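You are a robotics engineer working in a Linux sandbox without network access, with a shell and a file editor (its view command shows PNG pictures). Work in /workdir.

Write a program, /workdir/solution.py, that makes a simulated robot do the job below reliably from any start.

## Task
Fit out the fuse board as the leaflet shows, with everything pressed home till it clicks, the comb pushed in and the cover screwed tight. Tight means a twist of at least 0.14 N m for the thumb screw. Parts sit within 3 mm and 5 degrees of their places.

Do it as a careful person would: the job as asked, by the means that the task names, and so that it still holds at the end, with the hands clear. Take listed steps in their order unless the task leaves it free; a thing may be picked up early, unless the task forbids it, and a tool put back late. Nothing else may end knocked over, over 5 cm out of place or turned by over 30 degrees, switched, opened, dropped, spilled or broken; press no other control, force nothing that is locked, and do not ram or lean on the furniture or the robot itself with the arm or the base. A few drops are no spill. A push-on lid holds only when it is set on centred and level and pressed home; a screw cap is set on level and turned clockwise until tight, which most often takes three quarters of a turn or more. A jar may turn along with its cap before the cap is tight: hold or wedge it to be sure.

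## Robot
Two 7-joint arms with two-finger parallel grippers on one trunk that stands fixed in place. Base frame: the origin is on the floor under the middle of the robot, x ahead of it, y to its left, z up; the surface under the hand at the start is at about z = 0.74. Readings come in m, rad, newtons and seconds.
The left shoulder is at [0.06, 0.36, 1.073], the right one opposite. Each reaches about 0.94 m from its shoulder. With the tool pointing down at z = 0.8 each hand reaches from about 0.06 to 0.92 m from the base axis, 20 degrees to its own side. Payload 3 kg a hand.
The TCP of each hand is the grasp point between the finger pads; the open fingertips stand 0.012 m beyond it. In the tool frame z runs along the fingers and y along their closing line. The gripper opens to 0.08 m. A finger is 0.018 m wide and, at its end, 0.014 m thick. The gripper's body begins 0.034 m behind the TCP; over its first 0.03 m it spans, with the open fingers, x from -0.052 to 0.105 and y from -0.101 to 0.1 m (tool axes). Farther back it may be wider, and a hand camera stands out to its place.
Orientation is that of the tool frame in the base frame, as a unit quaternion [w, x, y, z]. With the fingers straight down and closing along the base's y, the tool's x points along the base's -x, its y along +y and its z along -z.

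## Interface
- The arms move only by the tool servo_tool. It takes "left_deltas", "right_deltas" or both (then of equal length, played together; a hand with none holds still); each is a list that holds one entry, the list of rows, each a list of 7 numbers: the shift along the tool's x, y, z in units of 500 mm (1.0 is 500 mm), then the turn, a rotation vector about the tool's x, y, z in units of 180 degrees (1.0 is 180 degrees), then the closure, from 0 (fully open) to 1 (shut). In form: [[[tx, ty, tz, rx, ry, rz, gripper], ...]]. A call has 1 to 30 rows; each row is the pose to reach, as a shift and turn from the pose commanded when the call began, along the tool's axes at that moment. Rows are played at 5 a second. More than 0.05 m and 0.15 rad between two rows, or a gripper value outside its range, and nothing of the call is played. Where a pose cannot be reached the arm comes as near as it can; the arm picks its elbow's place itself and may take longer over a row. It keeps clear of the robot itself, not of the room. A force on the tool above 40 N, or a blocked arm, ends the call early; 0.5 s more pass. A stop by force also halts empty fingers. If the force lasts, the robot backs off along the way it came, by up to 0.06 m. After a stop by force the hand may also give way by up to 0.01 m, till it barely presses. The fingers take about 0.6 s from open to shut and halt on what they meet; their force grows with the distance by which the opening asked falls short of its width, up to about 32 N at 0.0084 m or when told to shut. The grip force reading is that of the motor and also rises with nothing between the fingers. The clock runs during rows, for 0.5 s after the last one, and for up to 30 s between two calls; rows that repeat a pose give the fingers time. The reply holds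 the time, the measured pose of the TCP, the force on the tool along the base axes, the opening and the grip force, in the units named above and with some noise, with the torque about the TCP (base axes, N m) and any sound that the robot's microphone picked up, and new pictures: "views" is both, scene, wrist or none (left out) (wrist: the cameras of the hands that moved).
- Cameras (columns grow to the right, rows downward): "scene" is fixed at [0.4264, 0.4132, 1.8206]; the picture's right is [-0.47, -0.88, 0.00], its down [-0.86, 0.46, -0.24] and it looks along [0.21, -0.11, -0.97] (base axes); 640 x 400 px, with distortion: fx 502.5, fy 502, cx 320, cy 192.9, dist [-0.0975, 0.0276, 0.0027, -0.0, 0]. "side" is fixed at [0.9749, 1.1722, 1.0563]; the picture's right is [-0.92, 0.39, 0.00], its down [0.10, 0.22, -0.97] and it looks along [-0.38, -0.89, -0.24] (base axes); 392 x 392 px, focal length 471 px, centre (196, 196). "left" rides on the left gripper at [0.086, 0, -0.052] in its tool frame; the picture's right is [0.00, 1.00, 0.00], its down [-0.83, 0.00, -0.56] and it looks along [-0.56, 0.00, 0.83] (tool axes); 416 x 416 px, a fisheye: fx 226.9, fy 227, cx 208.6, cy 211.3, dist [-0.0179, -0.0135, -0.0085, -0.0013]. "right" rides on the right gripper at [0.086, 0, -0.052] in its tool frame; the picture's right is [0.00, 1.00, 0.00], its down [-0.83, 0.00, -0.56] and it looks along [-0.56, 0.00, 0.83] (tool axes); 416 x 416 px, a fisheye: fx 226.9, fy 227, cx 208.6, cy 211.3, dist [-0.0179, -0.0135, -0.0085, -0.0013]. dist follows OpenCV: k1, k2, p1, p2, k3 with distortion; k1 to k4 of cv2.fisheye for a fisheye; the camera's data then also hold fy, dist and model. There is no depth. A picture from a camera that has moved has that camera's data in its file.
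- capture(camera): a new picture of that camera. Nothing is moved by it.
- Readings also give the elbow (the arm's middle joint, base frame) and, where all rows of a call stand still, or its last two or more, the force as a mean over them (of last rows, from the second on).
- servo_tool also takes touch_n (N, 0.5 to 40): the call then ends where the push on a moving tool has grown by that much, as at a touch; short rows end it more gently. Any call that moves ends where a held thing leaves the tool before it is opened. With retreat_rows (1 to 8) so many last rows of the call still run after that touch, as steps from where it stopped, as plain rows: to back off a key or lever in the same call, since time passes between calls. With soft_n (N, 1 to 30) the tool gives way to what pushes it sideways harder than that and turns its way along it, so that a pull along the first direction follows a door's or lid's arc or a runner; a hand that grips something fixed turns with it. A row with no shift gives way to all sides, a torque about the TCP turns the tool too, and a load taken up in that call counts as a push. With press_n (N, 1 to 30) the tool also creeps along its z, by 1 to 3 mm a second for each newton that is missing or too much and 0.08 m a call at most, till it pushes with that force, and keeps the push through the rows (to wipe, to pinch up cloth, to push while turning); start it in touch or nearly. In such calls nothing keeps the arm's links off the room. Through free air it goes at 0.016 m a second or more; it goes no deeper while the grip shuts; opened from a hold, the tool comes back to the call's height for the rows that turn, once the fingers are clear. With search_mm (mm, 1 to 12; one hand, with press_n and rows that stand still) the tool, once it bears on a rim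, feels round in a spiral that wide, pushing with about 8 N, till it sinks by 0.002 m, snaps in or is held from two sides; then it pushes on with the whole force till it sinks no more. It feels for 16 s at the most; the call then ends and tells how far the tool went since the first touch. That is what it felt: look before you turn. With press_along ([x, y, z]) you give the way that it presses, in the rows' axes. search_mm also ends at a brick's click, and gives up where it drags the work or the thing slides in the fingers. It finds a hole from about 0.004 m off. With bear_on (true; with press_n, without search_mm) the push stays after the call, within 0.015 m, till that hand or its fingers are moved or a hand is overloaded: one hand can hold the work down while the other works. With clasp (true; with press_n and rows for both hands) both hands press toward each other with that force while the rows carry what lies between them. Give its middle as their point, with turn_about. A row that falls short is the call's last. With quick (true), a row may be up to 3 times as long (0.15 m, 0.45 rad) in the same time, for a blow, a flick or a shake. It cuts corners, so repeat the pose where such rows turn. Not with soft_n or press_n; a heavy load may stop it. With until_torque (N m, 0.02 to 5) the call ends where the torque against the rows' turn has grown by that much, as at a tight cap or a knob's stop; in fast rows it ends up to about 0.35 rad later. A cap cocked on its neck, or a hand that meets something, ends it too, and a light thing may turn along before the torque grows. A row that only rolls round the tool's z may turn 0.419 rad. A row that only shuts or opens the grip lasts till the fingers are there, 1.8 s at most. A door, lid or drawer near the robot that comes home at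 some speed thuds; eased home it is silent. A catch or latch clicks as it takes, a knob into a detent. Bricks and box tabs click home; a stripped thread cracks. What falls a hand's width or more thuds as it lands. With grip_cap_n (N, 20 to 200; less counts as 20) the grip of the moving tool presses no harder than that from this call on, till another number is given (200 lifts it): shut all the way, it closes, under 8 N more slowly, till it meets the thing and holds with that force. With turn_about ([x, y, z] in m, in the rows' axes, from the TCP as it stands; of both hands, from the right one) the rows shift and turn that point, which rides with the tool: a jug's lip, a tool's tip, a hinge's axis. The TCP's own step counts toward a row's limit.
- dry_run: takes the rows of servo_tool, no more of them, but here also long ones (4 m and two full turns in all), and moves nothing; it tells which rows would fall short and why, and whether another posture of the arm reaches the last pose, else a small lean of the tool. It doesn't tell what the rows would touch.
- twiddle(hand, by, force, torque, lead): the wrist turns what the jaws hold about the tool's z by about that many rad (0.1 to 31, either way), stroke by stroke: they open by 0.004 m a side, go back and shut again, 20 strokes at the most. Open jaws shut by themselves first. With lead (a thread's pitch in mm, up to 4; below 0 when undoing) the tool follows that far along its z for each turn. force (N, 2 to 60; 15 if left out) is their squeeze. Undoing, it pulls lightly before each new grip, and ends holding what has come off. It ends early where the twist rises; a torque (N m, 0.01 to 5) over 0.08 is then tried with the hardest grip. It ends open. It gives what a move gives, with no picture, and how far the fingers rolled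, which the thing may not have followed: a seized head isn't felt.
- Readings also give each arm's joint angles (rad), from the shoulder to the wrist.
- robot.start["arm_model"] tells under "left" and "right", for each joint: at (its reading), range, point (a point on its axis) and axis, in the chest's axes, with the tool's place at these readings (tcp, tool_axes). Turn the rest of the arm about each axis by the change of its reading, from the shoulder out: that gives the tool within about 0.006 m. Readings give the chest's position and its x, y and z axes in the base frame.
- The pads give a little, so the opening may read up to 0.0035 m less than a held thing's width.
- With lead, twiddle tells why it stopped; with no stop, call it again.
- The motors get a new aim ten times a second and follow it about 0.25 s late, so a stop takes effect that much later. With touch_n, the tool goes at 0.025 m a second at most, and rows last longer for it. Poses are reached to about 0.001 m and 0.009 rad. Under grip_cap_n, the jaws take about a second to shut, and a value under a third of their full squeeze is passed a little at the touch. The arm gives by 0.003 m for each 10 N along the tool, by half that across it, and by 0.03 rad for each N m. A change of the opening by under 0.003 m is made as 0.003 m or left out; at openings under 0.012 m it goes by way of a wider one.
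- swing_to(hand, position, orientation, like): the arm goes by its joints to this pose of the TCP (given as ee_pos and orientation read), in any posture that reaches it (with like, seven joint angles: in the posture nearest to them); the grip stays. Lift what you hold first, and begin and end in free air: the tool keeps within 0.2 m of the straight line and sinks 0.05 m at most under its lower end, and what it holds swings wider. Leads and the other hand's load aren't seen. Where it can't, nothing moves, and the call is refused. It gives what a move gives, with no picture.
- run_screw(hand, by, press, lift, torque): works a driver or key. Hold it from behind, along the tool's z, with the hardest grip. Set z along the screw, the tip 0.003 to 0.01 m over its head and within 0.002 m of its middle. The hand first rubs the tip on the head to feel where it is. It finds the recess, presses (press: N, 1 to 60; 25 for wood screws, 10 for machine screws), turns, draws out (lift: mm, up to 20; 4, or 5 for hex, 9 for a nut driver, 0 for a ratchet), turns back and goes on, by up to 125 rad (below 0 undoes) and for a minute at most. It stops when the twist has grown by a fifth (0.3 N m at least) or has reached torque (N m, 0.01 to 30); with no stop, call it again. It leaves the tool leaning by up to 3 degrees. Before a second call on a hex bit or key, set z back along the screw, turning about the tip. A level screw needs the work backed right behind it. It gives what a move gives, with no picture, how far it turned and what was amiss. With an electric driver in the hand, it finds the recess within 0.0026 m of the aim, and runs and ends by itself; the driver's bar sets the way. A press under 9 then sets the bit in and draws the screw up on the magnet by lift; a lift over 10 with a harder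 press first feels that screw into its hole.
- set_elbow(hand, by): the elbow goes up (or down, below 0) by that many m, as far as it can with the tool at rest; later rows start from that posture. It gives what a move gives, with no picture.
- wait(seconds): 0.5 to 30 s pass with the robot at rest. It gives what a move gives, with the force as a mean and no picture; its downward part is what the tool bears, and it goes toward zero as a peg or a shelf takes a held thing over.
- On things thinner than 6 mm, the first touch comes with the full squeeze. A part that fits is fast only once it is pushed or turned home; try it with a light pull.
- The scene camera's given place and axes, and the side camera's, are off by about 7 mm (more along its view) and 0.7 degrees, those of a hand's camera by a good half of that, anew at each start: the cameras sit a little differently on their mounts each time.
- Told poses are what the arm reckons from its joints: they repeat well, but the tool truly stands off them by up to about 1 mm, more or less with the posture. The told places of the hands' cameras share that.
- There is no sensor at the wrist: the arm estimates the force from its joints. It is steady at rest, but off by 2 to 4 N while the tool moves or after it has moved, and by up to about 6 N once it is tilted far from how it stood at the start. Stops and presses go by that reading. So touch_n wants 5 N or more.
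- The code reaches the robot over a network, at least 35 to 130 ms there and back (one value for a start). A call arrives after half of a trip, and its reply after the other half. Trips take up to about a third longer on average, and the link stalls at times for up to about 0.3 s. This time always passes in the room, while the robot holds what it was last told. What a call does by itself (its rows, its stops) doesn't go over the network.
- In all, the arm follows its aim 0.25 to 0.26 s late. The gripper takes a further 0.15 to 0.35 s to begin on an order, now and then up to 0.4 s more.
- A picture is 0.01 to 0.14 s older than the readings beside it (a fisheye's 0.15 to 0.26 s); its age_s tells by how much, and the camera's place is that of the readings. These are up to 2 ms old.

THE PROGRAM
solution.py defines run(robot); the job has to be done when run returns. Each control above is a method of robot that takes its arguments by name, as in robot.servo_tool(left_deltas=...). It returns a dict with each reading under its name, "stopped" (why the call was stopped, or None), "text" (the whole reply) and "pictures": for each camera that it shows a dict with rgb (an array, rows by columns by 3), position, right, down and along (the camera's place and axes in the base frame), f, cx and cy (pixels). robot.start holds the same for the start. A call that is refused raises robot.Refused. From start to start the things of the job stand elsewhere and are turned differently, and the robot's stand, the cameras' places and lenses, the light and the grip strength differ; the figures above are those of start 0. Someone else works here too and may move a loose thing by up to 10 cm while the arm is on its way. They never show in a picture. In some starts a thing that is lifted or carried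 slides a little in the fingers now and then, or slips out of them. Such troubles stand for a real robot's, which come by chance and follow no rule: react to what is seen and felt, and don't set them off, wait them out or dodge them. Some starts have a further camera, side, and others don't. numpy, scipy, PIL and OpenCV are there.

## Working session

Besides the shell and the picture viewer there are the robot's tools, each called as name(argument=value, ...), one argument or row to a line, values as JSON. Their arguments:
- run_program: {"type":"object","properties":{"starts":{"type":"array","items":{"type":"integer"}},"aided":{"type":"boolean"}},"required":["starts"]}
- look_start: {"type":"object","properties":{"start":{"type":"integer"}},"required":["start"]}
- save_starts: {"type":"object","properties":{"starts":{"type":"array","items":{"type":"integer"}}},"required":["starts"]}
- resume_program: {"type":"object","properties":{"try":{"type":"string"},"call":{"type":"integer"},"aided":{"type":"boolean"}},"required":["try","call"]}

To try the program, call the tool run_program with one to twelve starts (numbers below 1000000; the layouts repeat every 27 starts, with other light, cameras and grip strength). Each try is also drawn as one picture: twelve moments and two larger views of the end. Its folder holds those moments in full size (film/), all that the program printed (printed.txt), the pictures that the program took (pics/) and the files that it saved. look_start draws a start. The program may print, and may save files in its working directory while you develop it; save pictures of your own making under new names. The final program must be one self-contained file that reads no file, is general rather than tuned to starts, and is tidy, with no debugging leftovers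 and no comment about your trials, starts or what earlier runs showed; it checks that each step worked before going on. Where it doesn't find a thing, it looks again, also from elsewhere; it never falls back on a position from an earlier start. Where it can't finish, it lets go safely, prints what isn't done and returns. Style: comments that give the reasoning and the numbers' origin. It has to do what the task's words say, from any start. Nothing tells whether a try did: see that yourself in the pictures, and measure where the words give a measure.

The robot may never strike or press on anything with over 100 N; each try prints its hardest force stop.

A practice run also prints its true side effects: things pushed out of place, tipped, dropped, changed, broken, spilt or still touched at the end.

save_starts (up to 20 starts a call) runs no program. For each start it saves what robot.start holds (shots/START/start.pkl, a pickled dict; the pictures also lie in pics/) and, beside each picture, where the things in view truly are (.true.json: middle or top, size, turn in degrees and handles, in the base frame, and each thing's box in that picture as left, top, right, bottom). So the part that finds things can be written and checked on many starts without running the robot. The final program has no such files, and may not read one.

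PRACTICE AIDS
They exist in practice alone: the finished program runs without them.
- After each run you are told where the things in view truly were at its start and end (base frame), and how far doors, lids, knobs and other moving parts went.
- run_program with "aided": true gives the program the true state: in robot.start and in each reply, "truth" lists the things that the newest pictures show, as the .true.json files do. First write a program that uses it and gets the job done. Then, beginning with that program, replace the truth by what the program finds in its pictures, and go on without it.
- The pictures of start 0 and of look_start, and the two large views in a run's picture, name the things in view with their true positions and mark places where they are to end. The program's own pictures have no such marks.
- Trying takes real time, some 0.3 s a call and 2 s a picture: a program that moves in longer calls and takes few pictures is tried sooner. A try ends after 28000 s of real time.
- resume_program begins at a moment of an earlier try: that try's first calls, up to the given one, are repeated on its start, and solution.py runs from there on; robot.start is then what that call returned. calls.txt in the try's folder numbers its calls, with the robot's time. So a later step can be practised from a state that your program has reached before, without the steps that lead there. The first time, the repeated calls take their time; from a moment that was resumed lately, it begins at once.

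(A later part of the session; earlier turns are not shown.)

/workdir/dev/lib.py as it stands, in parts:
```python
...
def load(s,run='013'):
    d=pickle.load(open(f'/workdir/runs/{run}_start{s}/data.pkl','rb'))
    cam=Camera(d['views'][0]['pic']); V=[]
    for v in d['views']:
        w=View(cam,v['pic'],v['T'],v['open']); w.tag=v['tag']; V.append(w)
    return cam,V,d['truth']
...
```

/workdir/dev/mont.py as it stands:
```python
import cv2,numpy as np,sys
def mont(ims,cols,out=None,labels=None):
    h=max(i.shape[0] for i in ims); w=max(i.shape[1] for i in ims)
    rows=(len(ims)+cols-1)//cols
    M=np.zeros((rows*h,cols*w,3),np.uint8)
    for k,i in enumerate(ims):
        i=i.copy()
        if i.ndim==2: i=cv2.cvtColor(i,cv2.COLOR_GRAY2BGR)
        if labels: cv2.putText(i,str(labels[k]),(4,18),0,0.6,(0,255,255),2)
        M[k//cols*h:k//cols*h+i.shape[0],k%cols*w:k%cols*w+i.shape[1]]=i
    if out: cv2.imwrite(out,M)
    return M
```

```bash
cd /workdir && cat src/60_arm.py src/65_kit.py src/70_scene.py
```

```text
# --------------------------------------------------------------------------------------
# The arms.
# --------------------------------------------------------------------------------------

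DOWN = spin(y=np.pi)  # the tool with its fingers straight down and its camera toward -x


class Setback(Exception):
    """A step did not go as planned. The job looks again and carries on from what it sees."""


class Arm:
    def __init__(self, robot, side):
        self.robot, self.side = robot, side
        model = robot.start["arm_model"][side]
        chest = pose(robot.start["chest position"], np.transpose(robot.start["chest axes"]))
        self.points = apply(chest, model["point"])
        self.axes = unit(np.array(model["axis"]) @ chest[:3, :3].T)
        self.zero = np.array(model["at"])
        self.limits = np.transpose(model["range"])
        self.zero_pose = chest @ pose(model["tcp"], np.transpose(model["tool_axes"]))
        self.closure, self.heard = 0.0, ""
        self.read(robot.start)

    def read(self, reply):
        def reading(name):
            return np.array(reply[f"{self.side}_{name}"])

        self.reply = reply
        self.pose = pose(reading("ee_pos"), Rotation.from_quat(np.roll(reading("orientation"), -1)).as_matrix())
        self.joints, self.opening = reading("joint angles"), float(reading("opening"))
        self.force, self.torque = reading("force"), reading("ft_torque")
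        self.heard += " ".join(line for line in reply["text"].splitlines() if line.startswith("heard"))
        return reply

    def forward(self, joints):
        """The tool's pose, and a point and the direction of each joint's axis."""
        T, points, axes = np.eye(4), [], []
        turns = Rotation.from_rotvec(self.axes * (joints - self.zero)[:, None]).as_matrix()
        for point, axis, turn in zip(self.points, self.axes, turns):
            points.append(apply(T, point))
            axes.append(T[:3, :3] @ axis)
            T = T @ pose(point - turn @ point, turn)
        return T @ self.zero_pose, np.array(points), np.array(axes)

    def posture(self, goal):
        """Joint angles for this pose with the elbow up, or None if a joint nears its limit."""
        reach = goal[:2, 3] - self.points[0, :2]
        bearing = np.arctan2(reach[1], reach[0])
        sense = self.axes[0, 2]
        upright = Rotation.align_vectors([-UP], [goal[:3, 2]])[0].as_matrix() @ goal[:3, :3]
        middle = self.limits[:, 6].mean()
        roll = middle + wrap(sense * (bearing - heading(pose(turn=upright) @ DOWN)) - middle)
        joints = np.array([sense * bearing, 0.3, 0, 2.0, 0, 0.85, roll])
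        for _ in range(25):
            T, points, axes = self.forward(joints)
            error = np.r_[goal[:3, 3] - T[:3, 3], 0.3 * turn_of(goal @ inverse(T))]
            if abs(error).max() < 0.3 * MM:
                inside = (joints > self.limits[0] + 0.08) & (joints < self.limits[1] - 0.08)
                # Below 0.55 rad the elbow is nearly stretched, and the arm loses its reach.
                return joints if inside.all() and joints[3] > 0.55 else None
            rates = np.c_[np.cross(axes, T[:3, 3] - points), 0.3 * axes].T * (1, 1, 0.3, 1, 1, 1, 1)
            step = rates.T @ np.linalg.solve(rates @ rates.T + 1e-4 * np.eye(6), error) * (1, 1, 0.3, 1, 1, 1, 1)
            joints = joints + step / max(1, abs(step).max() / 0.4)
        return None

    def play(self, poses, **options):
        """Sends poses as rows. They count from the measured pose, which takes out any sag."""
        steps = [inverse(self.pose) @ T for T in poses]
        rows = [[*(D[:3, 3] / 0.5).tolist(), *(turn_of(D) / np.pi).tolist(), self.closure] for D in steps]
        return self.read(self.robot.servo_tool(**{f"{self.side}_deltas": [rows]}, **options))

    def follow(self, poses, stride=0.04, **options):
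        """Goes through the poses in straight lines, `stride` a row. Returns why it stopped early."""
        rows, last = [], self.pose
        for T in poses:
            turn = turn_of(T @ inverse(last))
            count = int(max(np.linalg.norm(T[:3, 3] - last[:3, 3]) / stride, np.linalg.norm(turn) / 0.13)) + 1
            for share in np.arange(1, count + 1) / count:
                rows.append(pose(last[:3, 3] + share * (T[:3, 3] - last[:3, 3]), (spin(*turn * share) @ last)[:3, :3]))
            last = T
        # The last pose is repeated so that the arm is at rest for readings and pictures. Calls
        # are kept to 20 rows: a row's turn, at most 0.13 rad each, cannot pass half a circle.
        rows.append(last)
        for first in range(0, len(rows), 20):
            stopped = self.play(rows[first:first + 20], **options)["stopped"]
            if stopped:
                return stopped
        return None

    def move(self, *poses, stride=0.04, **options):
        """A move through free air, which has to arrive."""
        stopped = self.follow(poses, stride, **options)
        distance, angle = apart(self.pose, poses[-1])
        if stopped or distance > 6 * MM or angle > 4 * DEG:
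            raise Setback(stopped or f"the {self.side} arm fell short")

    def set_opening(self, opening):
        """The fingers go to this opening during the next move."""
        self.closure = float(np.clip(1 - opening / 0.08, 0, 1))

    def grip(self, opening):
        self.set_opening(opening)
        return self.play([self.pose] * 2)["stopped"]

    def press(self, force, direction=-UP, rows=8, **options):
        """Pushes that hard, and gives way sideways so that the work is not dragged along."""
        along = (direction @ self.pose[:3, :3]).tolist()
        return self.play([self.pose] * rows, press_n=force, press_along=along, soft_n=2, **options)["stopped"]

    def route(self, goal, joints):
        """Poses on the straight line to the goal, turned the way that the joints can follow."""
        count = int(max(apart(self.pose, goal)[0] / 0.039, abs(joints - self.joints).max() / 0.11)) + 1
        return [pose(self.pose[:3, 3] + share * (goal[:3, 3] - self.pose[:3, 3]),
                     self.forward(self.joints + share * (joints - self.joints))[0][:3, :3])
                for share in np.arange(1, count) / count] + [goal]


# --------------------------------------------------------------------------------------
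# The parts: where they go, and where they can be held.
# --------------------------------------------------------------------------------------

# Points all over a finger's pad, in the tool frame.
PAD = np.array([(x, 0, z) for x in np.linspace(-7.5, 7.5, 6) for z in np.linspace(-6.5, 10.5, 9)]) * MM
HALF_TURNS = [spin(), spin(z=np.pi), spin(y=np.pi), spin(x=np.pi)]
ON_END = [spin(y=side * np.pi / 2) for side in SIDES]
ON_SIDE = [spin(x=side * np.pi / 2) for side in SIDES]


def shift_mm(x=0.0, y=0.0, z=0.0):
    return shift(x * MM, y * MM, z * MM)


def tipped(angle, edge):
    """Tips a part toward the box's front by this many degrees, about its foot's edge at this y."""
    return shift_mm(y=edge) @ spin(x=angle * DEG) @ shift_mm(y=-edge)


class Faces:
    """Two opposite faces of a part, across an axis: those of a block, given in millimetres."""

    def __init__(self, axis, *extents, turn=0.0, cost=0.0):
        self.low, self.high = np.transpose(extents) * MM
        self.frame, self.cost = spin(z=turn), cost
        self.closing = self.frame[:3, axis]
        self.width = self.high[axis] - self.low[axis]
        middle, half = (self.low + self.high) / 2, (self.high - self.low) / 2
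        # Places for the TCP: dense near the borders, where the depth of the grip is decided.
        outward = [np.r_[0, h / 3, h * 0.6, h + np.array([-8, -5, -2, 1, 3.5, 6.5]) * MM].clip(0) for h in half]
        offsets = [np.unique(np.round(np.r_[-d, d] / (0.5 * MM))) * 0.5 * MM for d in outward]
        offsets[axis] = [0]
        self.points = apply(self.frame, middle + np.array(list(itertools.product(*offsets))))

    def contact(self, axes):
        """For a tool with these axes at each of the places: the share of its pad on the faces."""
        points = (self.points[:, None] + PAD @ axes.T) @ self.frame[:3, :3]
        return ((points > self.low) & (points < self.high)).all(2).mean(1)


class Thing:
    def __init__(self, name, shape):
        self.name, self.shape = name, shape
        self.pose = None  # in the base frame; None while it is not known
        self.loose = False  # whether it may be taken out of the way


class Part(Thing):
    """A thing to be fitted. `seat` is its pose in the thing `on` which it goes."""

    turns = HALF_TURNS[:1]  # about its middle, that leave it the same
    entries = [(0, shift_mm(z=1))]  # cost and pose, in the seat's frame, where it may be let go
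    poise = 6  # mm above its seat, it is still clear of all that it could catch on
    aside = 0  # it comes down that many mm to the right of its seat
    rests = []  # other ways to set it down, each with the number of regrips still to come

    def __init__(self, name, shape, on, seat, faces):
        super().__init__(name, shape)
        self.on, self.seat, self.faces = on, shift_mm(*seat), faces
        middle = shift(z=shape.middle[2])
        self.twins = [middle @ turn @ inverse(middle) for turn in self.turns]
        self.loose = True
        self.home = False

    def offset(self):
        """The part's pose in the frame of its seat, for the twin that fits best."""
        T = inverse(self.on.pose @ self.seat) @ self.pose
        return max((T @ twin for twin in self.twins), key=np.trace)


class Bar(Part):
    turns = HALF_TURNS[:2]
    thumb = 22.5, 90, 36
    # Upright, the hand's body often meets the leaflet. A bar that is let go tipped by less
    # than 28 degrees falls back onto its foot.
    entries = [(angle / 7, shift_mm(z=1) @ tipped(angle, -6)) for angle in (0, 6, 11, 16, 20)]
    rests = [(1, T) for T in ON_END] + [(2, T) for T in ON_SIDE]

    def __init__(self, name, colour, box, x):
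        super().__init__(name, bar_shape(colour), box, (x, 66, 4),
                         [Faces(1, span(0, 85), span(0, 12), (0, 15)), Faces(2, span(0, 80), span(0, 8.2), (0, 22.5))])


class Plate(Part):
    turns = HALF_TURNS
    thumb = 25.5, 90, 16
    poise = 28
    # Held by its ends, it goes in until the fingertips are just above the wall.
    entries = [(height / 20, shift_mm(z=height)) for height in (1, 8, 11, 14)]
    rests = [(1, T) for T in ON_SIDE]

    def __init__(self, name, box, x):
        extents = span(0, 64), span(0, 11), (0, 25.5)
        super().__init__(name, plate_shape(), box, (x, 93.5, 8.5), [Faces(axis, *extents) for axis in range(3)])


class Breaker(Part):
    thumb = 49.3, 0, 51
    poise, aside = 9, 3
    rests = [(1, T) for T in ON_END + ON_SIDE]

    def __init__(self, name, colour, box, first, ways=1):
        xs = span(0, ways * PITCH - 0.35)
        faces = [Faces(1, xs, span(0, 44.85), (49.3, 67.4)), Faces(0, xs, span(0, 82), (5.5, 49.3), cost=1),
                 Faces(0, xs, span(0, 44.85), (30, 67.4), cost=1)]
        faces += [Faces(2, xs, span(side * 31.7, 18.6), (0, 49.3), cost=1) for side in SIDES]
        super().__init__(name, breaker_shape(colour, ways), box, (way(first + (ways - 1) / 2), 0, 5.8), faces)


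class Comb(Part):
    turns = HALF_TURNS[::2]
    # It is laid on the ribs where a finger still fits between its spine and the breakers.
    entries = [(angle / 10, shift_mm(y=-22.5, z=0.3) @ tipped(angle, -10.1)) for angle in (5, 10, 15)]
    # Stood on end and leaning toward its pins, it falls over onto one of its feet.
    rests = [(1, T @ spin(z=10 * DEG * T[2, 0])) for T in ON_END]

    def __init__(self, box):
        extents = span(0, 123.5), (-10.1, -2.4)
        super().__init__("comb", comb_shape(), box, (way(7), -38.6, 25.4),
                         [Faces(1, *extents, (0, 16)), Faces(2, *extents, (0, 16))])


class Cover(Part):
    poise = 33

    def __init__(self, box):
        super().__init__("cover", cover_shape(), box, (0, 0, 33.5),
                         [Faces(0, span(side * 118.85, 11.7), span(0, 42), (31, 47)) for side in SIDES])


class Plug(Part):
    turns = HALF_TURNS[:2]
    thumb = 17, 0, 10
    poise, aside = 8, 1.5
    rests = [(1, T) for T in ON_END + ON_SIDE]

    def __init__(self, name, cover, number):
        xs = span(0, 17.1)
        super().__init__(name, plug_shape(), cover, (way(number), 0, 26),
                         [Faces(1, xs, span(0, 44.5), (7, 17)), Faces(1, xs, span(0, 51.6), (0, 17), cost=1),
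                          Faces(0, xs, span(0, 44.5), (0, 17), cost=0.5), Faces(2, xs, span(0, 44.5), (0, 17))])


class Screw(Part):
    poise = 23
    turns = [spin(z=k * np.pi / 3) for k in range(6)]
    rests = [(1, spin(x=side * 69 * DEG)) for side in SIDES]  # on its tip and the knob's rim

    def __init__(self, name, cover, corner):
        super().__init__(name, screw_shape(), cover, (*corner, 11),
                         [Faces(0, span(0, 19.6), span(0, 14), (20, 31.2), turn=k * np.pi / 6) for k in range(6)])


def leaflet_order(box):
    """The parts in the order of the leaflet's ten steps."""
    cover = Cover(box)
    singles = enumerate(("yellow", "blue", "grey", "grey", "red", "green"), 5)
    return [Bar("neutral bar", "blue", box, -52), Bar("earth bar", "green", box, 52),
            Plate("left entry plate", box, -50), Plate("right entry plate", box, 50),
            Breaker("main switch", "red", box, 1, 2), Breaker("residual current switch", "blue", box, 3, 2),
            *(Breaker(f"{colour} breaker {number}", colour, box, number) for number, colour in singles),
            Comb(box), cover,
            *(Plug(f"blanking plug {number}", cover, number) for number in (11, 12)),
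            *(Screw(f"thumb screw {number}", cover, corner) for number, corner in enumerate(CORNERS, 1))]


# --------------------------------------------------------------------------------------
# What is known about the bench, and how the left hand gets about in it and looks at it.
# --------------------------------------------------------------------------------------

CRUISE = BENCH + 95 * MM  # nothing but the leaflet stands higher than 82 mm
FOUND = 0.75  # true finds have a merit of 0.9 and more; look-alikes stay well under that


class Scene:
    def __init__(self, robot):
        self.robot = robot
        self.arm, self.helper = Arm(robot, "left"), Arm(robot, "right")
        self.camera = Camera(robot.start["pictures"]["left"])
        self.box, self.leaflet = Thing("box", box_shape()), Thing("leaflet", leaflet_shape())
        self.rack = Thing("rack", rack_shape())
        self.parts = leaflet_order(self.box)
        self.bench = None
        self.held = None  # the part in the hand
        self.in_hand = None  # and its pose in the tool frame

    def known(self, *without):
        return [t for t in (self.box, self.leaflet, self.rack, *self.parts)
                if t.pose is not None and t is not self.held and t not in without]

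    def solids(self, *without):
        return [(t.shape, t.pose) for t in self.known(*without)]

    def shift_with_load(self, thing, T):
        """Notes a new pose of a thing; the parts that are home in it have gone along."""
        for part in self.parts:
            if part.on is thing and part.home:
                self.shift_with_load(part, T @ inverse(thing.pose) @ part.pose)
        thing.pose = T

    # Getting about

    def body(self, tool, opening=None):
        """The hand, and what it holds, as (shape, pose)."""
        hand = hand_shape(round((self.arm.opening if opening is None else opening) / MM)), tool
        return [hand] + ([(self.held.shape, tool @ self.in_hand)] if self.held else [])

    def above(self, tool, level=CRUISE):
        """The tool raised or lowered so that all that moves with it is just above this level."""
        return shift(z=level - min(apply(T, s.corners)[:, 2].min() for s, T in self.body(tool))) @ tool

    def is_free(self, tool, relief):
        return all(relief.headroom(shape, T[:3, :3], T[None, :3, 3])[0] > 2 * MM for shape, T in self.body(tool))

    def rise(self):
        goal = self.above(self.arm.pose)
        if goal[2, 3] > self.arm.pose[2, 3] + 2 * MM:
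            self.arm.follow([goal], stride=0.02)

    def travel(self, goal):
        """Goes to a pose above the things, bending the way round the leaflet where needed."""
        arm = self.arm
        joints = arm.posture(goal)
        wide, narrow = (Relief(self.solids(), gap) for gap in (12 * MM, 1 * MM))
        if joints is None or not self.is_free(goal, narrow):
            raise Setback("a pose is out of reach")
        route = arm.route(goal, joints)
        route = [max(T, self.above(T), key=lambda X: X[2, 3]) for T in route[:-1]] + [goal]
        bulge = np.sqrt(np.sin(np.pi * np.arange(1, len(route) + 1) / len(route)).clip(0))
        away = -self.leaflet.pose[:3, 1] if self.leaflet.pose is not None else UP
        for relief, detour in itertools.product((wide, narrow), (0, 0.03, 0.06, 0.1)):
            way = [shift(*(share * detour * away)) @ T for share, T in zip(bulge, route)]
            if all(self.is_free(T, relief) for T in way[:-1]):
                return arm.move(*way)
        raise Setback("no free way")

    def descend(self, goal, force=8):
        """Goes to a pose among the things, feeling its way. Returns how far it stayed short."""
        stopped = self.arm.follow([goal], touch_n=force)
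        if stopped and "changed by as much" not in stopped:
            raise Setback(stopped)
        return np.linalg.norm(goal[:3, 3] - self.arm.pose[:3, 3])

    # Looking

    def look(self):
        picture = self.robot.capture(camera="left")["pictures"]["left"]
        return View(self.camera, picture, self.arm.pose, self.arm.opening)

    def look_from(self, tools):
        """Pictures from those of the poses that can be reached."""
        views = []
        for tool in tools:
            try:
                self.travel(tool)
                views.append(self.look())
            except Setback:
                pass
        return views

    def viewpoint(self, point, height, turn):
        """A tool pose above a point, drawn in to where the arm is at ease."""
        shoulder = self.arm.points[0, :2]
        bearing = np.arctan2(*(point[:2] - shoulder)[::-1])
        radius = np.clip(np.linalg.norm(point[:2] - shoulder), 0.37, 0.76)
        return shift(*shoulder, BENCH + height) @ spin(z=bearing) @ shift(x=radius) @ spin(z=turn) @ DOWN

    def overview(self, turn=0.0):
        """Pictures of all that the left arm can reach, from above the leaflet's top."""
        stops = (0.45, 30), (0.7, 22), (0.7, 0), (0.45, 0), (0.45, -30), (0.45, -55), (0.7, -45), (0.7, -22)
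        points = [self.arm.points[0] + spin(z=bearing * DEG)[:3, 0] * radius for radius, bearing in stops]
        return self.look_from([self.viewpoint(point, 0.34, turn) for point in points])

    def survey(self):
        """Finds the box, calibrates the camera on it, and then finds everything else."""
        box, leaflet = self.box, self.leaflet
        # Both hands go up above the leaflet, and the right one out of the way to its own side.
        for arm in (self.helper, self.arm):
            arm.move(shift(z=BENCH + 0.35 - arm.pose[2, 3]) @ arm.pose)
        self.helper.move(shift(*self.helper.points[0, :2], BENCH + 0.35) @ shift(0.3, -0.1) @ DOWN)
        views = []
        for turn in (0, 90 * DEG, -60 * DEG):
            views += self.overview(turn)
            balance(self.camera, views)
            search = Search(views)
            search.set_region((0.2, -0.3), (1.2, 0.9, BENCH + 0.27), 12 * MM)
            merits = []
            for thing in (box, leaflet):
                merit, thing.pose = search.find(thing.shape, FACES[:1], lambda p: p[..., 0] > 0)
                search.explain(thing.shape, thing.pose)
                merits.append(merit)
            if min(merits) > FOUND:
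                break
            box.pose = leaflet.pose = None
        else:
            raise Setback("the box or the leaflet was not found")

        # x, y, z in the box's frame, the tool's turn, and its lean about its x and y.
        stops = ((0, -60, 340, 90, 0, 0), (0, -10, 170, 90, 0, 0), (0, -20, 130, 170, 0, 0), (0, -20, 130, 10, 0, 0),
                 (0, -30, 135, 90, 25, 0), (0, -30, 135, 90, -25, 0), (0, -60, 130, 90, 0, 25), (0, 0, 130, 90, 0, -20))
        close = self.look_from([box.pose @ shift(x * MM, y * MM, z * MM) @ spin(z=turn * DEG) @ DOWN
                                @ spin(x=a * DEG, y=b * DEG) for x, y, z, turn, a, b in stops])
        box.pose = calibrate(self.camera, box.shape, box.pose, close, self.solids(box))
        search = Search(views + close, self.solids(leaflet))
        leaflet.pose = search.refine(leaflet.shape, leaflet.pose, LYING)
        search.explain(leaflet.shape, leaflet.pose)
        self.bench = Bench(search, box.pose)
        self.find_standing(search)
        self.bench = Bench(search, box.pose)

    def find_standing(self, search):
        """Finds the parts that stand on the bench; large ones first, as they could hide small ones."""
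        def on_bench(points):
            return self.bench.margin(points) > 0

        def order(part):
            return part.shape.mark == PAINT["grey"], -np.prod(part.shape.high - part.shape.low)

        middle = self.box.pose[:2, 3]
        search.set_region(middle - 0.52, (*(middle + 0.52), BENCH + 0.085), 4 * MM)
        merit, T = search.find(rack_shape(RACK_HOLES), FACES[:1], on_bench)
        # The block's own outline hardly shows on the wood, which halves the rack's merit.
        if merit > FOUND / 2:
            self.rack.pose = T
            search.explain(rack_shape(RACK_HOLES), T)
            for screw, x in zip((p for p in self.parts if isinstance(p, Screw)), RACK_HOLES):
                screw.pose = T @ shift(x * MM, 0, 5.2 * MM)
        standing = [p for p in self.parts if not isinstance(p, Screw)]
        for part in sorted(standing, key=lambda p: (isinstance(p, Plug), *order(p))):
            merit, T = search.find(part.shape, FACES[:1], on_bench)
            if merit > FOUND / 3:
                part.pose = T
                search.explain(part.shape, T)
```

```bash
cd /workdir && cat src/75_plan.py src/80_job.py dev/dbg.py dev/mk.py dev/m1.py dev/m2.py dev/fits.py dev/show.py
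```

```text
# --------------------------------------------------------------------------------------
# Choosing grips. Costs are in one currency: 1 is about as bad as leaning the tool by 25 degrees.
# --------------------------------------------------------------------------------------

LEANS = np.array([0, -10, 10, -20, 20, -32, 32, -45, 45, -58, 58]) * DEG
BLOCKER = 5  # the cost of first taking another part out of the way
PLAYS = (7 * MM, 0), (4 * MM, 0.3), (2.5 * MM, 0.8)  # between an open finger and its part, with the cost
LET_GO = 2.5 * MM  # each finger's way when it lets go
TIGHT = 1 * MM  # the hand is placed to within that

Hold = collections.namedtuple("Hold", "grasp width opening blocker")  # grasp: the tool in the part's frame


def lean_cost(axes):
    """For a tool with these axes: upright is best, and the fingers have to close sideways."""
    lean = np.arccos(np.clip(-axes[2, 2], -1, 1))
    return (lean / (30 * DEG)) ** 2 + 0.5 * lean if lean < 60 * DEG and abs(axes[2, 1]) < 0.6 else np.inf


def reach_cost(scene, tool):
    """For the arm's posture at this pose and on the way down to it."""
    postures = [scene.arm.posture(T) for T in (tool, scene.above(tool))]
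    # The wrist, about 65 mm in radius, has to stay above the things too.
    if any(joints is None for joints in postures) or scene.arm.forward(postures[0])[1][5, 2] < BENCH + 0.15:
        return np.inf
    return 4 * max(0, 0.8 - min(joints[3] for joints in postures))


class Room:
    """The room for the hand among some things. The loose ones, but for one, could be taken away."""

    def __init__(self, things, but=None, tight=TIGHT):
        self.tight = tight
        self.loose = [t for t in things if t.loose and t is not but]
        self.levels = [(Relief([(t.shape, t.pose) for t in some], gap), cost) for some, gap, cost in (
            ([t for t in things if t is not but], 3.5 * MM, 1), (things, tight, BLOCKER),
            ([t for t in things if t not in self.loose], tight, np.inf))]

    def costs(self, opening, axes, places):
        hand = hand_shape(round(opening / MM))
        costs = np.zeros(len(places))
        for relief, cost in self.levels:
            open_ = np.flatnonzero(costs > 0) if cost > BLOCKER else np.arange(len(places))
            costs[open_[relief.headroom(hand, axes, places[open_]) < self.tight]] = cost
        return costs

    def cost(self, opening, tool):
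        return self.costs(opening, tool[:3, :3], tool[None, :3, 3])[0]

    def blocker(self, opening, tool):
        """The loose thing that is most in the way of the hand at this pose, if any."""
        if self.cost(opening, tool) < BLOCKER:
            return None
        hand = hand_shape(round(opening / MM))
        return min(self.loose, key=lambda t: Relief([(t.shape, t.pose)], TIGHT).headroom(
            hand, tool[:3, :3], tool[None, :3, 3])[0])


def approaches(part):
    """Per direction of the tool: its axes, the part's width, and places with their costs.

    Firm, central and upright grips cost least.
    """
    up = part.pose[2, :3]
    for faces in part.faces:
        down = unit((faces.closing @ up) * faces.closing - up)
        lever = np.linalg.norm(np.cross(faces.points - part.shape.middle, up), axis=1)
        for side, lean in itertools.product(SIDES, LEANS):
            closing = side * faces.closing
            axes = np.c_[np.cross(closing, down), closing, down] @ spin(y=lean)[:3, :3]
            cost = faces.cost + lean_cost(part.pose[:3, :3] @ axes)
            if np.isfinite(cost):
                contact = faces.contact(axes)
                costs = cost + (lever - lever.min()) / (15 * MM) + 3 * (1 - np.sqrt(contact))
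                if contact.max() > 0.15:
                    yield axes, faces.width, faces.points[contact > 0.15], costs[contact > 0.15]


def plan(scene, part, targets):
    """The best Hold to bring a part to one of several (cost, pose), or None."""
    ways = list(approaches(part))
    here, there = Room(scene.known(), part), Room(scene.known(part))

    @functools.cache
    def pick(i):
        """Per place of a direction: its cost with the room around it, and the best opening."""
        axes, width, points, costs = ways[i]
        if reach_cost(scene, part.pose @ pose(points[costs.argmin()], axes)) == np.inf:
            return costs + np.inf, None
        where = part.pose[:3, :3] @ axes, apply(part.pose, points)
        openings = np.minimum([width + 2 * play for play, _ in PLAYS], 0.08)
        room = np.array([here.costs(opening, *where) + extra for opening, (_, extra) in zip(openings, PLAYS)])
        # On their way to the faces, the fingers may not meet anything either.
        return costs + np.maximum(room.min(0), here.costs(width + 4 * MM, *where)), openings[room.argmin(0)]

    best, chosen = np.inf, None
    for least, i, k in sorted((costs.min() + extra + lean_cost(T[:3, :3] @ axes), i, k)
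                              for i, (axes, _, _, costs) in enumerate(ways) for k, (extra, T) in enumerate(targets)):
        if least >= best - 0.2:
            break
        (axes, width, points, plain), (costs, openings), T = ways[i], pick(i), targets[k][1]
        costs = costs + least - plain.min()
        hopeful = np.flatnonzero(costs < best)
        if len(hopeful):
            costs = costs[hopeful] + there.costs(width + 2 * LET_GO, T[:3, :3] @ axes, apply(T, points[hopeful]))
            j = hopeful[costs.argmin()]
            grasp = pose(points[j], axes)
            if costs.min() < best:
                cost = costs.min() + reach_cost(scene, part.pose @ grasp) + reach_cost(scene, T @ grasp)
                if cost < best:
                    best, chosen = cost, (grasp, width, openings[j], T)
    if chosen is None:
        return None
    grasp, width, opening, T = chosen
    plan.target = T
    return Hold(grasp, width, opening, here.blocker(opening, part.pose @ grasp)
                or here.blocker(width + 4 * MM, part.pose @ grasp) or there.blocker(width + 2 * LET_GO, T @ grasp))


# --------------------------------------------------------------------------------------
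# The job.
# --------------------------------------------------------------------------------------

GRIPPED = (0.01, 0.0003, 0.01, 0.01, 0.2, 0.01)  # a held part can only slide and turn between the pads


class Job(Scene):
    def recheck(self, part, views, slack=LYING):
        search = Search(views, self.solids(part))
        T = search.refine(part.shape, part.pose, slack)
        merit = search.merit(part.shape, T)
        note("recheck", part.name, merit=merit, moved=mm(inverse(part.pose) @ T))
        snap(views[-1], part.shape, T, self.solids(part))
        if merit < 0.4:
            raise Setback(f"the {part.name} is not where it was")
        part.pose = T

    def track(self, base, views):
        load = [p for p in self.parts if p.on is base and p.home]
        others = self.solids(base) + self.body(self.arm.pose)[1:]
        T = fit(base.shape, base.pose, views, others)
        note("track", base.name, moved=mm(inverse(base.pose) @ T))
        self.shift_with_load(base, T)

    def check_hold(self, view):
        part, tool = self.held, self.arm.pose
        if self.arm.opening < self.width - 4 * MM:
            self.held = part.pose = None
            raise Setback(f"the {part.name} slipped out")
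        search = Search([view], self.solids())
        T = fit(part.shape, tool @ self.in_hand, [view], self.solids(), GRIPPED, tool)
        note("hold", part.name, merit=search.merit(part.shape, T), edges=search.edge_support(part.shape, T),
             moved=mm(inverse(tool) @ T @ inverse(self.in_hand)), opening=self.arm.opening * 1e3)
        snap(view, part.shape, T, self.solids())
        self.in_hand = inverse(tool) @ T

    def pick(self, part, hold):
        arm = self.arm
        arm.set_opening(hold.opening)
        self.travel(self.above(part.pose @ hold.grasp))
        views = []
        for height in (25 * MM, 0):
            views.append(self.look())
            self.recheck(part, views)
            if self.descend(shift(z=height) @ part.pose @ hold.grasp) > 2.5 * MM:
                raise Setback(f"the hand met something on its way to the {part.name}")
        self.in_hand = inverse(arm.pose) @ part.pose
        arm.grip(0)
        note("gripped", opening=arm.opening * 1e3, width=hold.width * 1e3, off=mm(self.in_hand @ hold.grasp))
        if abs(arm.opening + MM - hold.width) > 3 * MM:
            arm.grip(hold.opening)
            raise Setback(f"the fingers missed the {part.name}")
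        self.held, self.width, self.in_hand = part, hold.width, inverse(hold.grasp)
        self.rise()

    def best_target(self, targets):
        room = Room(self.known(), tight=0.3 * MM)
        best, chosen = np.inf, None
        for cost, T in targets:
            tool = T @ inverse(self.in_hand)
            cost += lean_cost(tool[:3, :3])
            if cost < best:
                crowding = room.cost(self.width + 2 * LET_GO, tool)
                cost += np.inf if crowding >= BLOCKER else crowding + reach_cost(self, tool)
                if cost < best:
                    best, chosen = cost, T
        return chosen

    def seats(self, part):
        return [(cost, part.on.pose @ part.seat @ entry @ twin) for cost, entry in part.entries for twin in part.twins]

    def let_go(self):
        part, arm = self.held, self.arm
        part.pose = arm.pose @ self.in_hand
        self.held = None
        arm.grip(self.width + 2 * LET_GO)
        self.rise()

    def insert(self, part, T):
        arm, base = self.arm, part.on
        entry = inverse(base.pose) @ T
        height = apply(entry, part.shape.corners)[:, 2].min() - part.seat[2, 3]
        lift = part.poise * MM - height

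        def tool(x, z):
            return base.pose @ shift(x, 0, z) @ entry @ inverse(self.in_hand)

        self.travel(self.above(tool(part.aside * MM, 0)))
        views = []
        for x in (part.aside * MM, 0):
            views.append(self.look())
            self.check_hold(views[-1])
            if not isinstance(part, Cover):
                self.track(base, views)
            if self.descend(tool(x, lift)) > 1.5 * MM:
                raise Setback(f"the {part.name} met something on its way")
        arm.heard = ""
        direct = height < 2 * MM and entry[2, 2] ** 2 > 0.999
        short = self.descend(tool(0, -4 * MM if height < 2 * MM else 0), 6)
        part.pose = arm.pose @ self.in_hand
        note("lowered", offset=mm(part.offset()), short=short * 1e3, direct=direct)
        if isinstance(part, (Cover, Screw)):
            self.check_hold(self.look())
            arm.play([arm.pose] * 2, press_n=8, search_mm=3)
            part.pose = arm.pose @ self.in_hand
            note("searched", arm.reply["text"][-300:].replace("\n", "|"), offset=mm(part.offset()))
            arm.press(2)
            self.check_hold(self.look())
        if direct and hasattr(part, "thumb"):
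            arm.press(28)
            part.pose = arm.pose @ self.in_hand
            note("pressed", offset=mm(part.offset()), heard=arm.heard)
            arm.press(2)
        self.let_go()
        part.home = "snap" in arm.heard

    def press_home(self, part):
        arm = self.arm
        height, turn, opening = part.thumb
        arm.set_opening(opening * MM)

        def tool():
            return part.on.pose @ part.seat @ shift_mm(z=height + 12) @ spin(z=turn * DEG) @ DOWN

        self.travel(self.above(tool()))
        self.confirm(part)
        arm.heard = ""
        self.descend(shift(z=-0.005) @ tool(), 6)
        note("touch", tool=mm(inverse(tool()) @ arm.pose))
        arm.press(28)
        note("pressed", tool=mm(inverse(tool()) @ arm.pose), heard=arm.heard)
        arm.press(2)
        self.rise()
        part.home = "snap" in arm.heard

    def confirm(self, part, offset=np.eye(4)):
        views = [self.look()]
        twin = max(part.twins, key=lambda twin: np.trace(inverse(part.on.pose @ part.seat) @ part.pose @ twin))
        part.pose = part.on.pose @ part.seat @ offset @ twin
        if not isinstance(part, Cover):
            self.track(part.on, views)
        part.pose = part.on.pose @ part.seat @ offset @ twin
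        self.recheck(part, views, (1 * MM, 1 * MM, 1e-5, 1e-5, 1e-5, 0.01))
        note("confirm", offset=mm(part.offset()))

    def push_comb(self, comb):
        arm = self.arm

        def tool(y):
            return self.box.pose @ shift_mm(way(7), y, 35) @ spin(x=10 * DEG) @ DOWN

        # One finger goes down behind the comb, the other one outside the wall.
        arm.set_opening(40 * MM)
        self.travel(self.above(tool(-111)))
        self.confirm(comb, shift_mm(y=-22.5))
        note("short", self.descend(tool(-111)) * 1e3)
        note("short", self.descend(tool(-82)) * 1e3, heard=arm.heard)
        self.descend(tool(-88))
        self.rise()

    def tighten(self, screw):
        arm = self.arm
        arm.set_opening(28 * MM)
        tools = [screw.on.pose @ screw.seat @ shift_mm(z=36) @ spin(z=k * 45 * DEG) @ DOWN for k in range(8)]
        room = Room(self.known(screw))
        costs = [room.cost(28 * MM, T) + reach_cost(self, T) for T in tools]
        note("costs", costs)
        tool = tools[int(np.argmin(costs))]
        self.travel(self.above(tool))
        views = [self.look()]
        self.track(screw.on, views)
        self.recheck(screw, views, (1 * MM, 1 * MM, 5 * MM, 1e-5, 1e-5, 1e-5))
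        note("screw", offset=mm(screw.offset()))
        self.descend(shift(z=screw.offset()[2, 3] - 4 * MM) @ tool)
        for _ in range(3):
            arm.read(self.robot.twiddle(hand="left", by=25, torque=0.2, lead=1))
            note("twiddle", arm.reply["text"][-400:].replace("\n", "|"), tool=mm(inverse(screw.on.pose @ screw.seat) @ arm.pose))
            self.look()
        self.rise()

    def fit_part(self, part):
        hold = plan(self, part, self.seats(part))
        note("plan", part.name, grasp=mm(hold.grasp), opening=hold.opening * 1e3, blocker=hold.blocker and hold.blocker.name)
        self.pick(part, hold)
        self.insert(part, self.best_target(self.seats(part)))
        if not part.home and hasattr(part, "thumb"):
            self.press_home(part)
        if isinstance(part, Comb):
            self.push_comb(part)
        if isinstance(part, Screw):
            self.tighten(part)
        self.confirm(part)
        note("after", home=part.home)
        part.loose, part.home = False, True

# ---- development only
import pickle, time, traceback, base64, zlib
np.set_printoptions(precision=1, suppress=True, linewidth=220)
class Dbg: robot=None; truth=[]; n=0; k=0; clock=0; log=None
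def mm(T): return np.r_[T[:3,3]*1e3, turn_of(T)/DEG].round(1)
def out(line,show=False):
    if Dbg.log is None: Dbg.log=open('log.txt','w')
    Dbg.log.write(line+'\n'); Dbg.log.flush()
    if show: print(line)
def note(*a,show=False,**k):
    out(f'#{Dbg.n} '+' '.join(map(str,a))+' '+' '.join(f'{n}={round(float(v),2) if isinstance(v,(float,np.floating)) else v}' for n,v in k.items()),show)
def snap(view,shape,T,others=(),k=2):
    im=cv2.resize(view.rgb[...,::-1].astype(np.uint8),None,fx=k,fy=k,interpolation=cv2.INTER_CUBIC)
    e=Edges(view,shape,T,others)
    if len(e.points):
        o,w,_=e.measure(T,2)
        for p,oo,ww in zip(view.camera.pixels(apply(inverse(view.pose)@T,e.points)),o,w):
            cv2.circle(im,tuple(int(x) for x in ((p+.5)*k-.5)*8),5,(0,255,0) if ww>.2 and abs(oo)<1 else (255,0,255),-1,cv2.LINE_AA,3)
    Dbg.k+=1; cv2.imwrite(f'fit_{Dbg.n:04d}_{Dbg.k:03d}.jpg',im[::-1,::-1])
class Spy:
    def __init__(s,robot): s.r=robot; s.start=robot.start; s.Refused=robot.Refused; Dbg.truth=robot.start.get('truth',[])
    def __getattr__(s,name):
        f=getattr(s.r,name)
        def call(**k):
            r=f(**k); Dbg.n+=1
            if r.get('pictures') and 'truth' in r: Dbg.truth=r['truth']
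            if 'clock' in r:
                Dbg.clock=r['clock']
                side='right' if 'right_deltas' in k or k.get('hand')=='right' else 'left'
                extra=[l[:150] for l in r['text'].split('\n') if l and not l.startswith(('left_','right_','chest','left j','right j','clock'))]
                extra=[l.replace('the force on the tool changed by as much as was asked','TOUCH')[:(45 if 'changed by' in l else 150)] for l in extra]
                out(f"   {Dbg.n} {name[:5]} {side[0]} t{r['clock']:.0f} {({a:b for a,b in k.items() if 'deltas' not in a and a!='press_along'})} p{np.array(r[side+'_ee_pos'])*1e3} f{np.array(r.get(side+'_mean force',r[side+'_force']))} o{r[side+'_opening']*1e3:.1f} {extra or ''}")
            return r
        return call
def save_state(job,name):
    st=dict(start={k:v for k,v in job.robot.start.items() if k in ('arm_model','chest position','chest axes')},pic={k:v for k,v in job.robot.start['pictures']['left'].items() if k in ('f','fy','cx','cy','dist')},n=Dbg.n,err=job.camera.error,gain=job.camera.gain,bench=None if job.bench is None else dict(job.bench.__dict__),
      things=[(t.pose,t.loose,getattr(t,'home',None)) for t in (job.box,job.leaflet,job.rack,*job.parts)],closure=job.arm.closure)
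    pickle.dump(st,open(f'state_{name}.pkl','wb')); note('STATE',name)
def load_state(job,st):
    Dbg.n=st['n']; job.camera.error=st['err']; job.camera.gain=st['gain']; job.arm.closure=st['closure']
    job.bench=Bench.__new__(Bench); job.bench.__dict__.update(st['bench']); job.arm.read(job.robot.start)
    for t,(T,l,h) in zip((job.box,job.leaflet,job.rack,*job.parts),st['things']):
        t.pose,t.loose=T,l
        if h is not None: t.home=h
def make_job(robot):
    spy=Spy(robot); st=pickle.loads(zlib.decompress(base64.b64decode(STATE))) if STATE else None
    if st: spy.start={**robot.start,**st['start'],'pictures':{'left':{**st['pic'],'rgb':np.zeros((416,416,3))}}}
    job=Job(spy)
    if st: load_state(job,st)
    return job
import sys,glob,base64,zlib,pickle
# mk.py main.py [run_start state]
txt=''.join(open(f).read() for f in sorted(glob.glob('src/[1-8]*.py')))+open('dev/dbg.py').read()
st=''
if len(sys.argv)>2:
    d=glob.glob(f'runs/{sys.argv[2]}*')[0]; raw=open(f'{d}/state_{sys.argv[3]}.pkl','rb').read(); st=base64.b64encode(zlib.compress(raw)).decode()
    n=pickle.loads(raw)['n']; calls=open(f'{d}/calls.txt').read().split('\n'); print(d,'state at',n,[c for c in calls if c and abs(int(c.split()[0])-n)<2])
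txt+=f'STATE={st!r}\n'+open(sys.argv[1]).read()
open('solution.py','w').write(txt); compile(txt,'s','exec')
def run(robot):
    job=make_job(robot); t0=time.time()
    try:
        if not STATE:
            job.survey(); save_state(job,'survey')
            for p in job.parts: note(p.name, None if p.pose is None else mm(inverse(job.box.pose)@p.pose))
        for i,p in enumerate(job.parts):
            if p.home: continue
            job.fit_part(p); save_state(job,str(i)); print(p.name,mm(p.offset()),round(time.time()-t0))
    except Exception: print(traceback.format_exc()[-700:])
def run(robot):
    job=make_job(robot); arm=job.arm; comb=job.parts[12]
    def tool(y, z, a=10, x=way(7)): return job.box.pose @ shift_mm(x, y, z) @ spin(x=a * DEG) @ spin(z=np.pi/2) @ DOWN
    def rep(t): note(t,opening=arm.opening*1e3,heard=arm.heard,tool=mm(inverse(job.box.pose)@arm.pose)[:3],f=arm.force@job.box.pose[:3,:3],show=True)
    try:
        arm.set_opening(30*MM); job.travel(job.above(tool(-66,40))); job.descend(tool(-66,40)); job.look()
        job.descend(tool(30,40),15); rep('backed'); job.look()
        arm.press(30,job.box.pose[:3,1],rows=14); rep('pressed'); job.look(); arm.press(2,job.box.pose[:3,1])
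        arm.move(shift(*(-0.006*job.box.pose[:3,1]))@arm.pose)
        job.rise(); job.look()
    except Exception: print(traceback.format_exc()[-700:])
import sys,glob; sys.path.insert(0,'dev')
from mont import *
# fits.py run_start cols scale calls...
d=glob.glob(f'runs/{sys.argv[1]}*')[0]; cols,sc=int(sys.argv[2]),float(sys.argv[3])
f=[x for n in sys.argv[4:] for x in sorted(glob.glob(f'{d}/fit_{int(n):04d}_*.jpg'))]
mont([cv2.resize(cv2.imread(x),None,fx=sc,fy=sc,interpolation=cv2.INTER_AREA) for x in f],cols,'/tmp/a.png',[x.split('/')[-1][4:-4] for x in f])
import sys,glob; sys.path.insert(0,'dev')
from mont import *
# show.py run cam first last cols scale [crop]
run,cam,a,b,cols,sc=sys.argv[1],sys.argv[2],int(sys.argv[3]),int(sys.argv[4]),int(sys.argv[5]),float(sys.argv[6])
crop=[int(v) for v in sys.argv[7].split(',')] if len(sys.argv)>7 else None
d=glob.glob(f'runs/{run}_*')[0]
f=sorted(glob.glob(f'{d}/pics/*_{cam}.png'),key=lambda x:int(x.split('/')[-1].split('_')[0]))[a:b]
ims=[]
for x in f:
    im=cv2.imread(x)
    if cam in('left','right'): im=im[::-1,::-1]
    if crop: im=im[crop[1]:crop[3],crop[0]:crop[2]]
    ims.append(cv2.resize(im,None,fx=sc,fy=sc,interpolation=cv2.INTER_CUBIC))
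mont(ims,cols,'/tmp/a.png',[x.split('/')[-1][:-4] for x in f])
```

```bash
cd /workdir && ls runs/018_start2 runs/018_start2/film && python dev/fits.py 018 3 0.6 312 314 317 320 323 335
```

```text
runs/018_start2:
calls.txt
film
film.png
fit_0305_001.jpg
fit_0307_002.jpg
fit_0312_003.jpg
fit_0314_004.jpg
fit_0317_005.jpg
fit_0320_006.jpg
fit_0323_007.jpg
fit_0326_008.jpg
fit_0328_009.jpg
fit_0335_010.jpg
log.txt
pics
printed.txt
solution.py
state_13.pkl

runs/018_start2/film:
00_495s.png
01_495s.png
02_535s.png
03_535s.png
04_535s.png
05_535s.png
06_566s.png
07_566s.png
08_566s.png
09_566s.png
10_570s.png
11_570s.png
```

View /tmp/a.png

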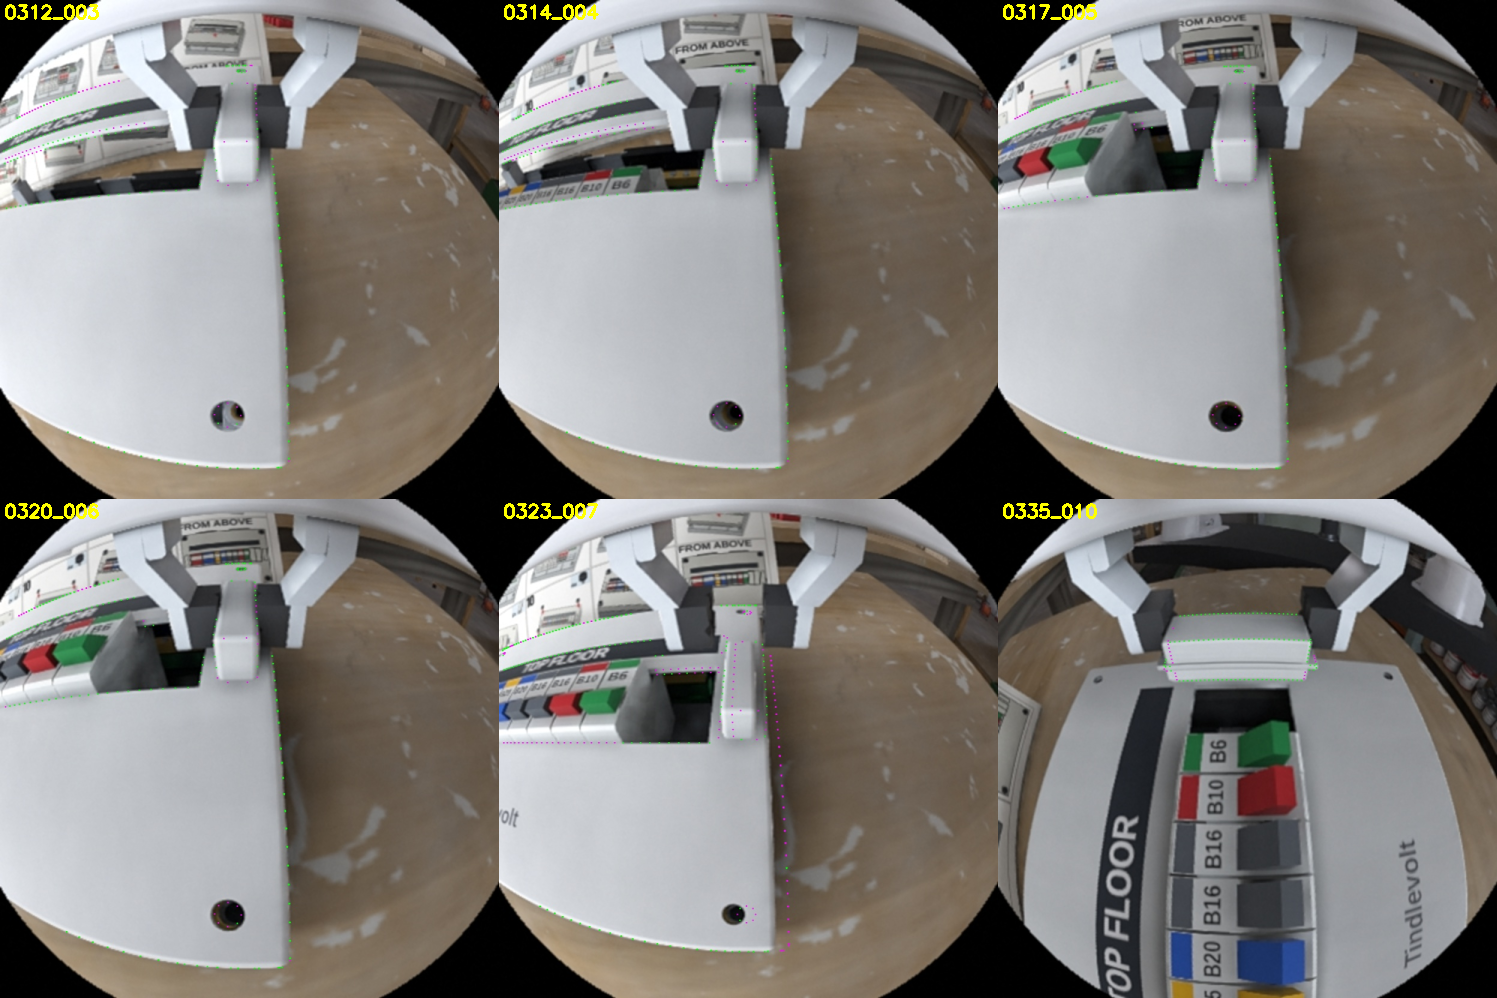

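```bash
cd /workdir && ls shots/2 shots/2/pics && python -c "
import json
d=json.load(open('shots/2/pics/000_scene.true.json'))
print(type(d)); 
for t in (d if isinstance(d,list) else d.get('things',d))[:8]: print(t)
"; ls runs; cat dev/lib.py
```

```text
shots/2:
pics
start.pkl

shots/2/pics:
000_left.json
000_left.png
000_left.true.json
000_right.json
000_right.png
000_right.true.json
000_scene.json
000_scene.png
000_scene.true.json
000_side.json
000_side.png
000_side.true.json
<class 'dict'>
{'name': 'fuse board box', 'centre': [0.702, 0.245, 0.771], 'size': [0.26, 0.19, 0.062], 'yaw': -147.0, 'tilt': 0, 'foot_top_z': [0.74, 0.802], 'box': [257, 139, 357, 228]}
{'name': 'comb busbar', 'centre': [0.552, 0.341, 0.748], 'size': [0.124, 0.02, 0.016], 'yaw': -115.0, 'tilt': 0, 'foot_top_z': [0.74, 0.756], 'box': [340, 201, 363, 237]}
{'name': 'cable entry plate', 'centre': [0.599, 0.477, 0.753], 'size': [0.064, 0.011, 0.026], 'yaw': -134.0, 'tilt': 0, 'foot_top_z': [0.74, 0.766], 'box': [323, 251, 342, 268]}
{'name': 'cable entry plate', 'centre': [0.661, 0.425, 0.753], 'size': [0.064, 0.011, 0.026], 'yaw': -134.0, 'tilt': 0, 'foot_top_z': [0.74, 0.766], 'box': [304, 232, 323, 250]}
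{'name': 'fuse board cover', 'centre': [0.927, 0.495, 0.763], 'size': [0.26, 0.19, 0.047], 'yaw': -134.0, 'tilt': 0, 'foot_top_z': [0.74, 0.787], 'box': [167, 204, 276, 308]}
{'name': 'red main switch', 'centre': [0.567, -0.027, 0.778], 'size': [0.035, 0.082, 0.076], 'yaw': -141.0, 'tilt': 0, 'foot_top_z': [0.74, 0.816], 'box': [344, 99, 367, 128]}
{'name': 'blue residual current switch', 'centre': [0.611, 0.059, 0.778], 'size': [0.035, 0.082, 0.076], 'yaw': -159.0, 'tilt': 0, 'foot_top_z': [0.74, 0.816], 'box': [332, 118, 349, 149]}
{'name': 'yellow twenty-five amp breaker', 'centre': [0.399, 0.071, 0.778], 'size': [0.017, 0.082, 0.076], 'yaw': -136.0, 'tilt': 0, 'foot_top_z': [0.74, 0.816], 'box': [394, 129, 416, 156]}
003_start3
004_start0
005_start0
006_start0
007_start0
008_start0
009_start0
010_start0
010_start1
010_start2
010_start3
010_start4
010_start5
011_start0
011_start1
011_start3
011_start5
011_start6
011_start7
012_start0
013_start0
013_start1
013_start11
013_start13
013_start16
013_start17
013_start2
013_start21
013_start3
013_start4
013_start5
013_start8
014_start2
015_start2
016_start2
017_start2
018_start2
import sys,glob,json,pickle,time
for _f in sorted(glob.glob('/workdir/src/[1-8]*.py')): exec(compile(open(_f).read(),_f,'exec'))
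sys.path.insert(0,'/workdir/dev')
from mont import mont
np.set_printoptions(precision=4,suppress=True,linewidth=200)
STARTS=[0,1,2,3,4,5,8,11,13,16,17,21]
def load(s,run='013'):
    d=pickle.load(open(f'/workdir/runs/{run}_start{s}/data.pkl','rb'))
    cam=Camera(d['views'][0]['pic']); V=[]
    for v in d['views']:
        w=View(cam,v['pic'],v['T'],v['open']); w.tag=v['tag']; V.append(w)
    return cam,V,d['truth']
def shape_of(n):
    if 'box' in n: return box_shape()
    if 'cover' in n: return cover_shape()
    if 'comb' in n: return comb_shape()
    if 'plate' in n: return plate_shape()
    if 'plug' in n: return plug_shape()
    if 'bar' in n: return bar_shape(n.split()[0])
    return breaker_shape(n.split()[0],2 if 'switch' in n else 1)
def tpose(t,z=.7402): return pose((*t['centre'][:2],z),(0,0,t['yaw']*DEG))
def draw(view,things,k=2):
    im=cv2.resize(view.rgb[...,::-1].astype(np.uint8),None,fx=k,fy=k,interpolation=cv2.INTER_CUBIC)
    for i,(s,T) in enumerate(things):
        e=Edges(view,s,T,things[:i]+things[i+1:])
        if not len(e.points): continue
        o,w,_=e.measure(T,2)
        for p,oo,ww in zip(view.camera.pixels(apply(inverse(view.pose)@T,e.points)),o,w):
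            cv2.circle(im,tuple(int(x) for x in ((p+.5)*k-.5)*8),5,(0,255,0) if ww>.2 and abs(oo)<1 else (255,0,255),-1,cv2.LINE_AA,3)
    return im[::-1,::-1].copy()
```

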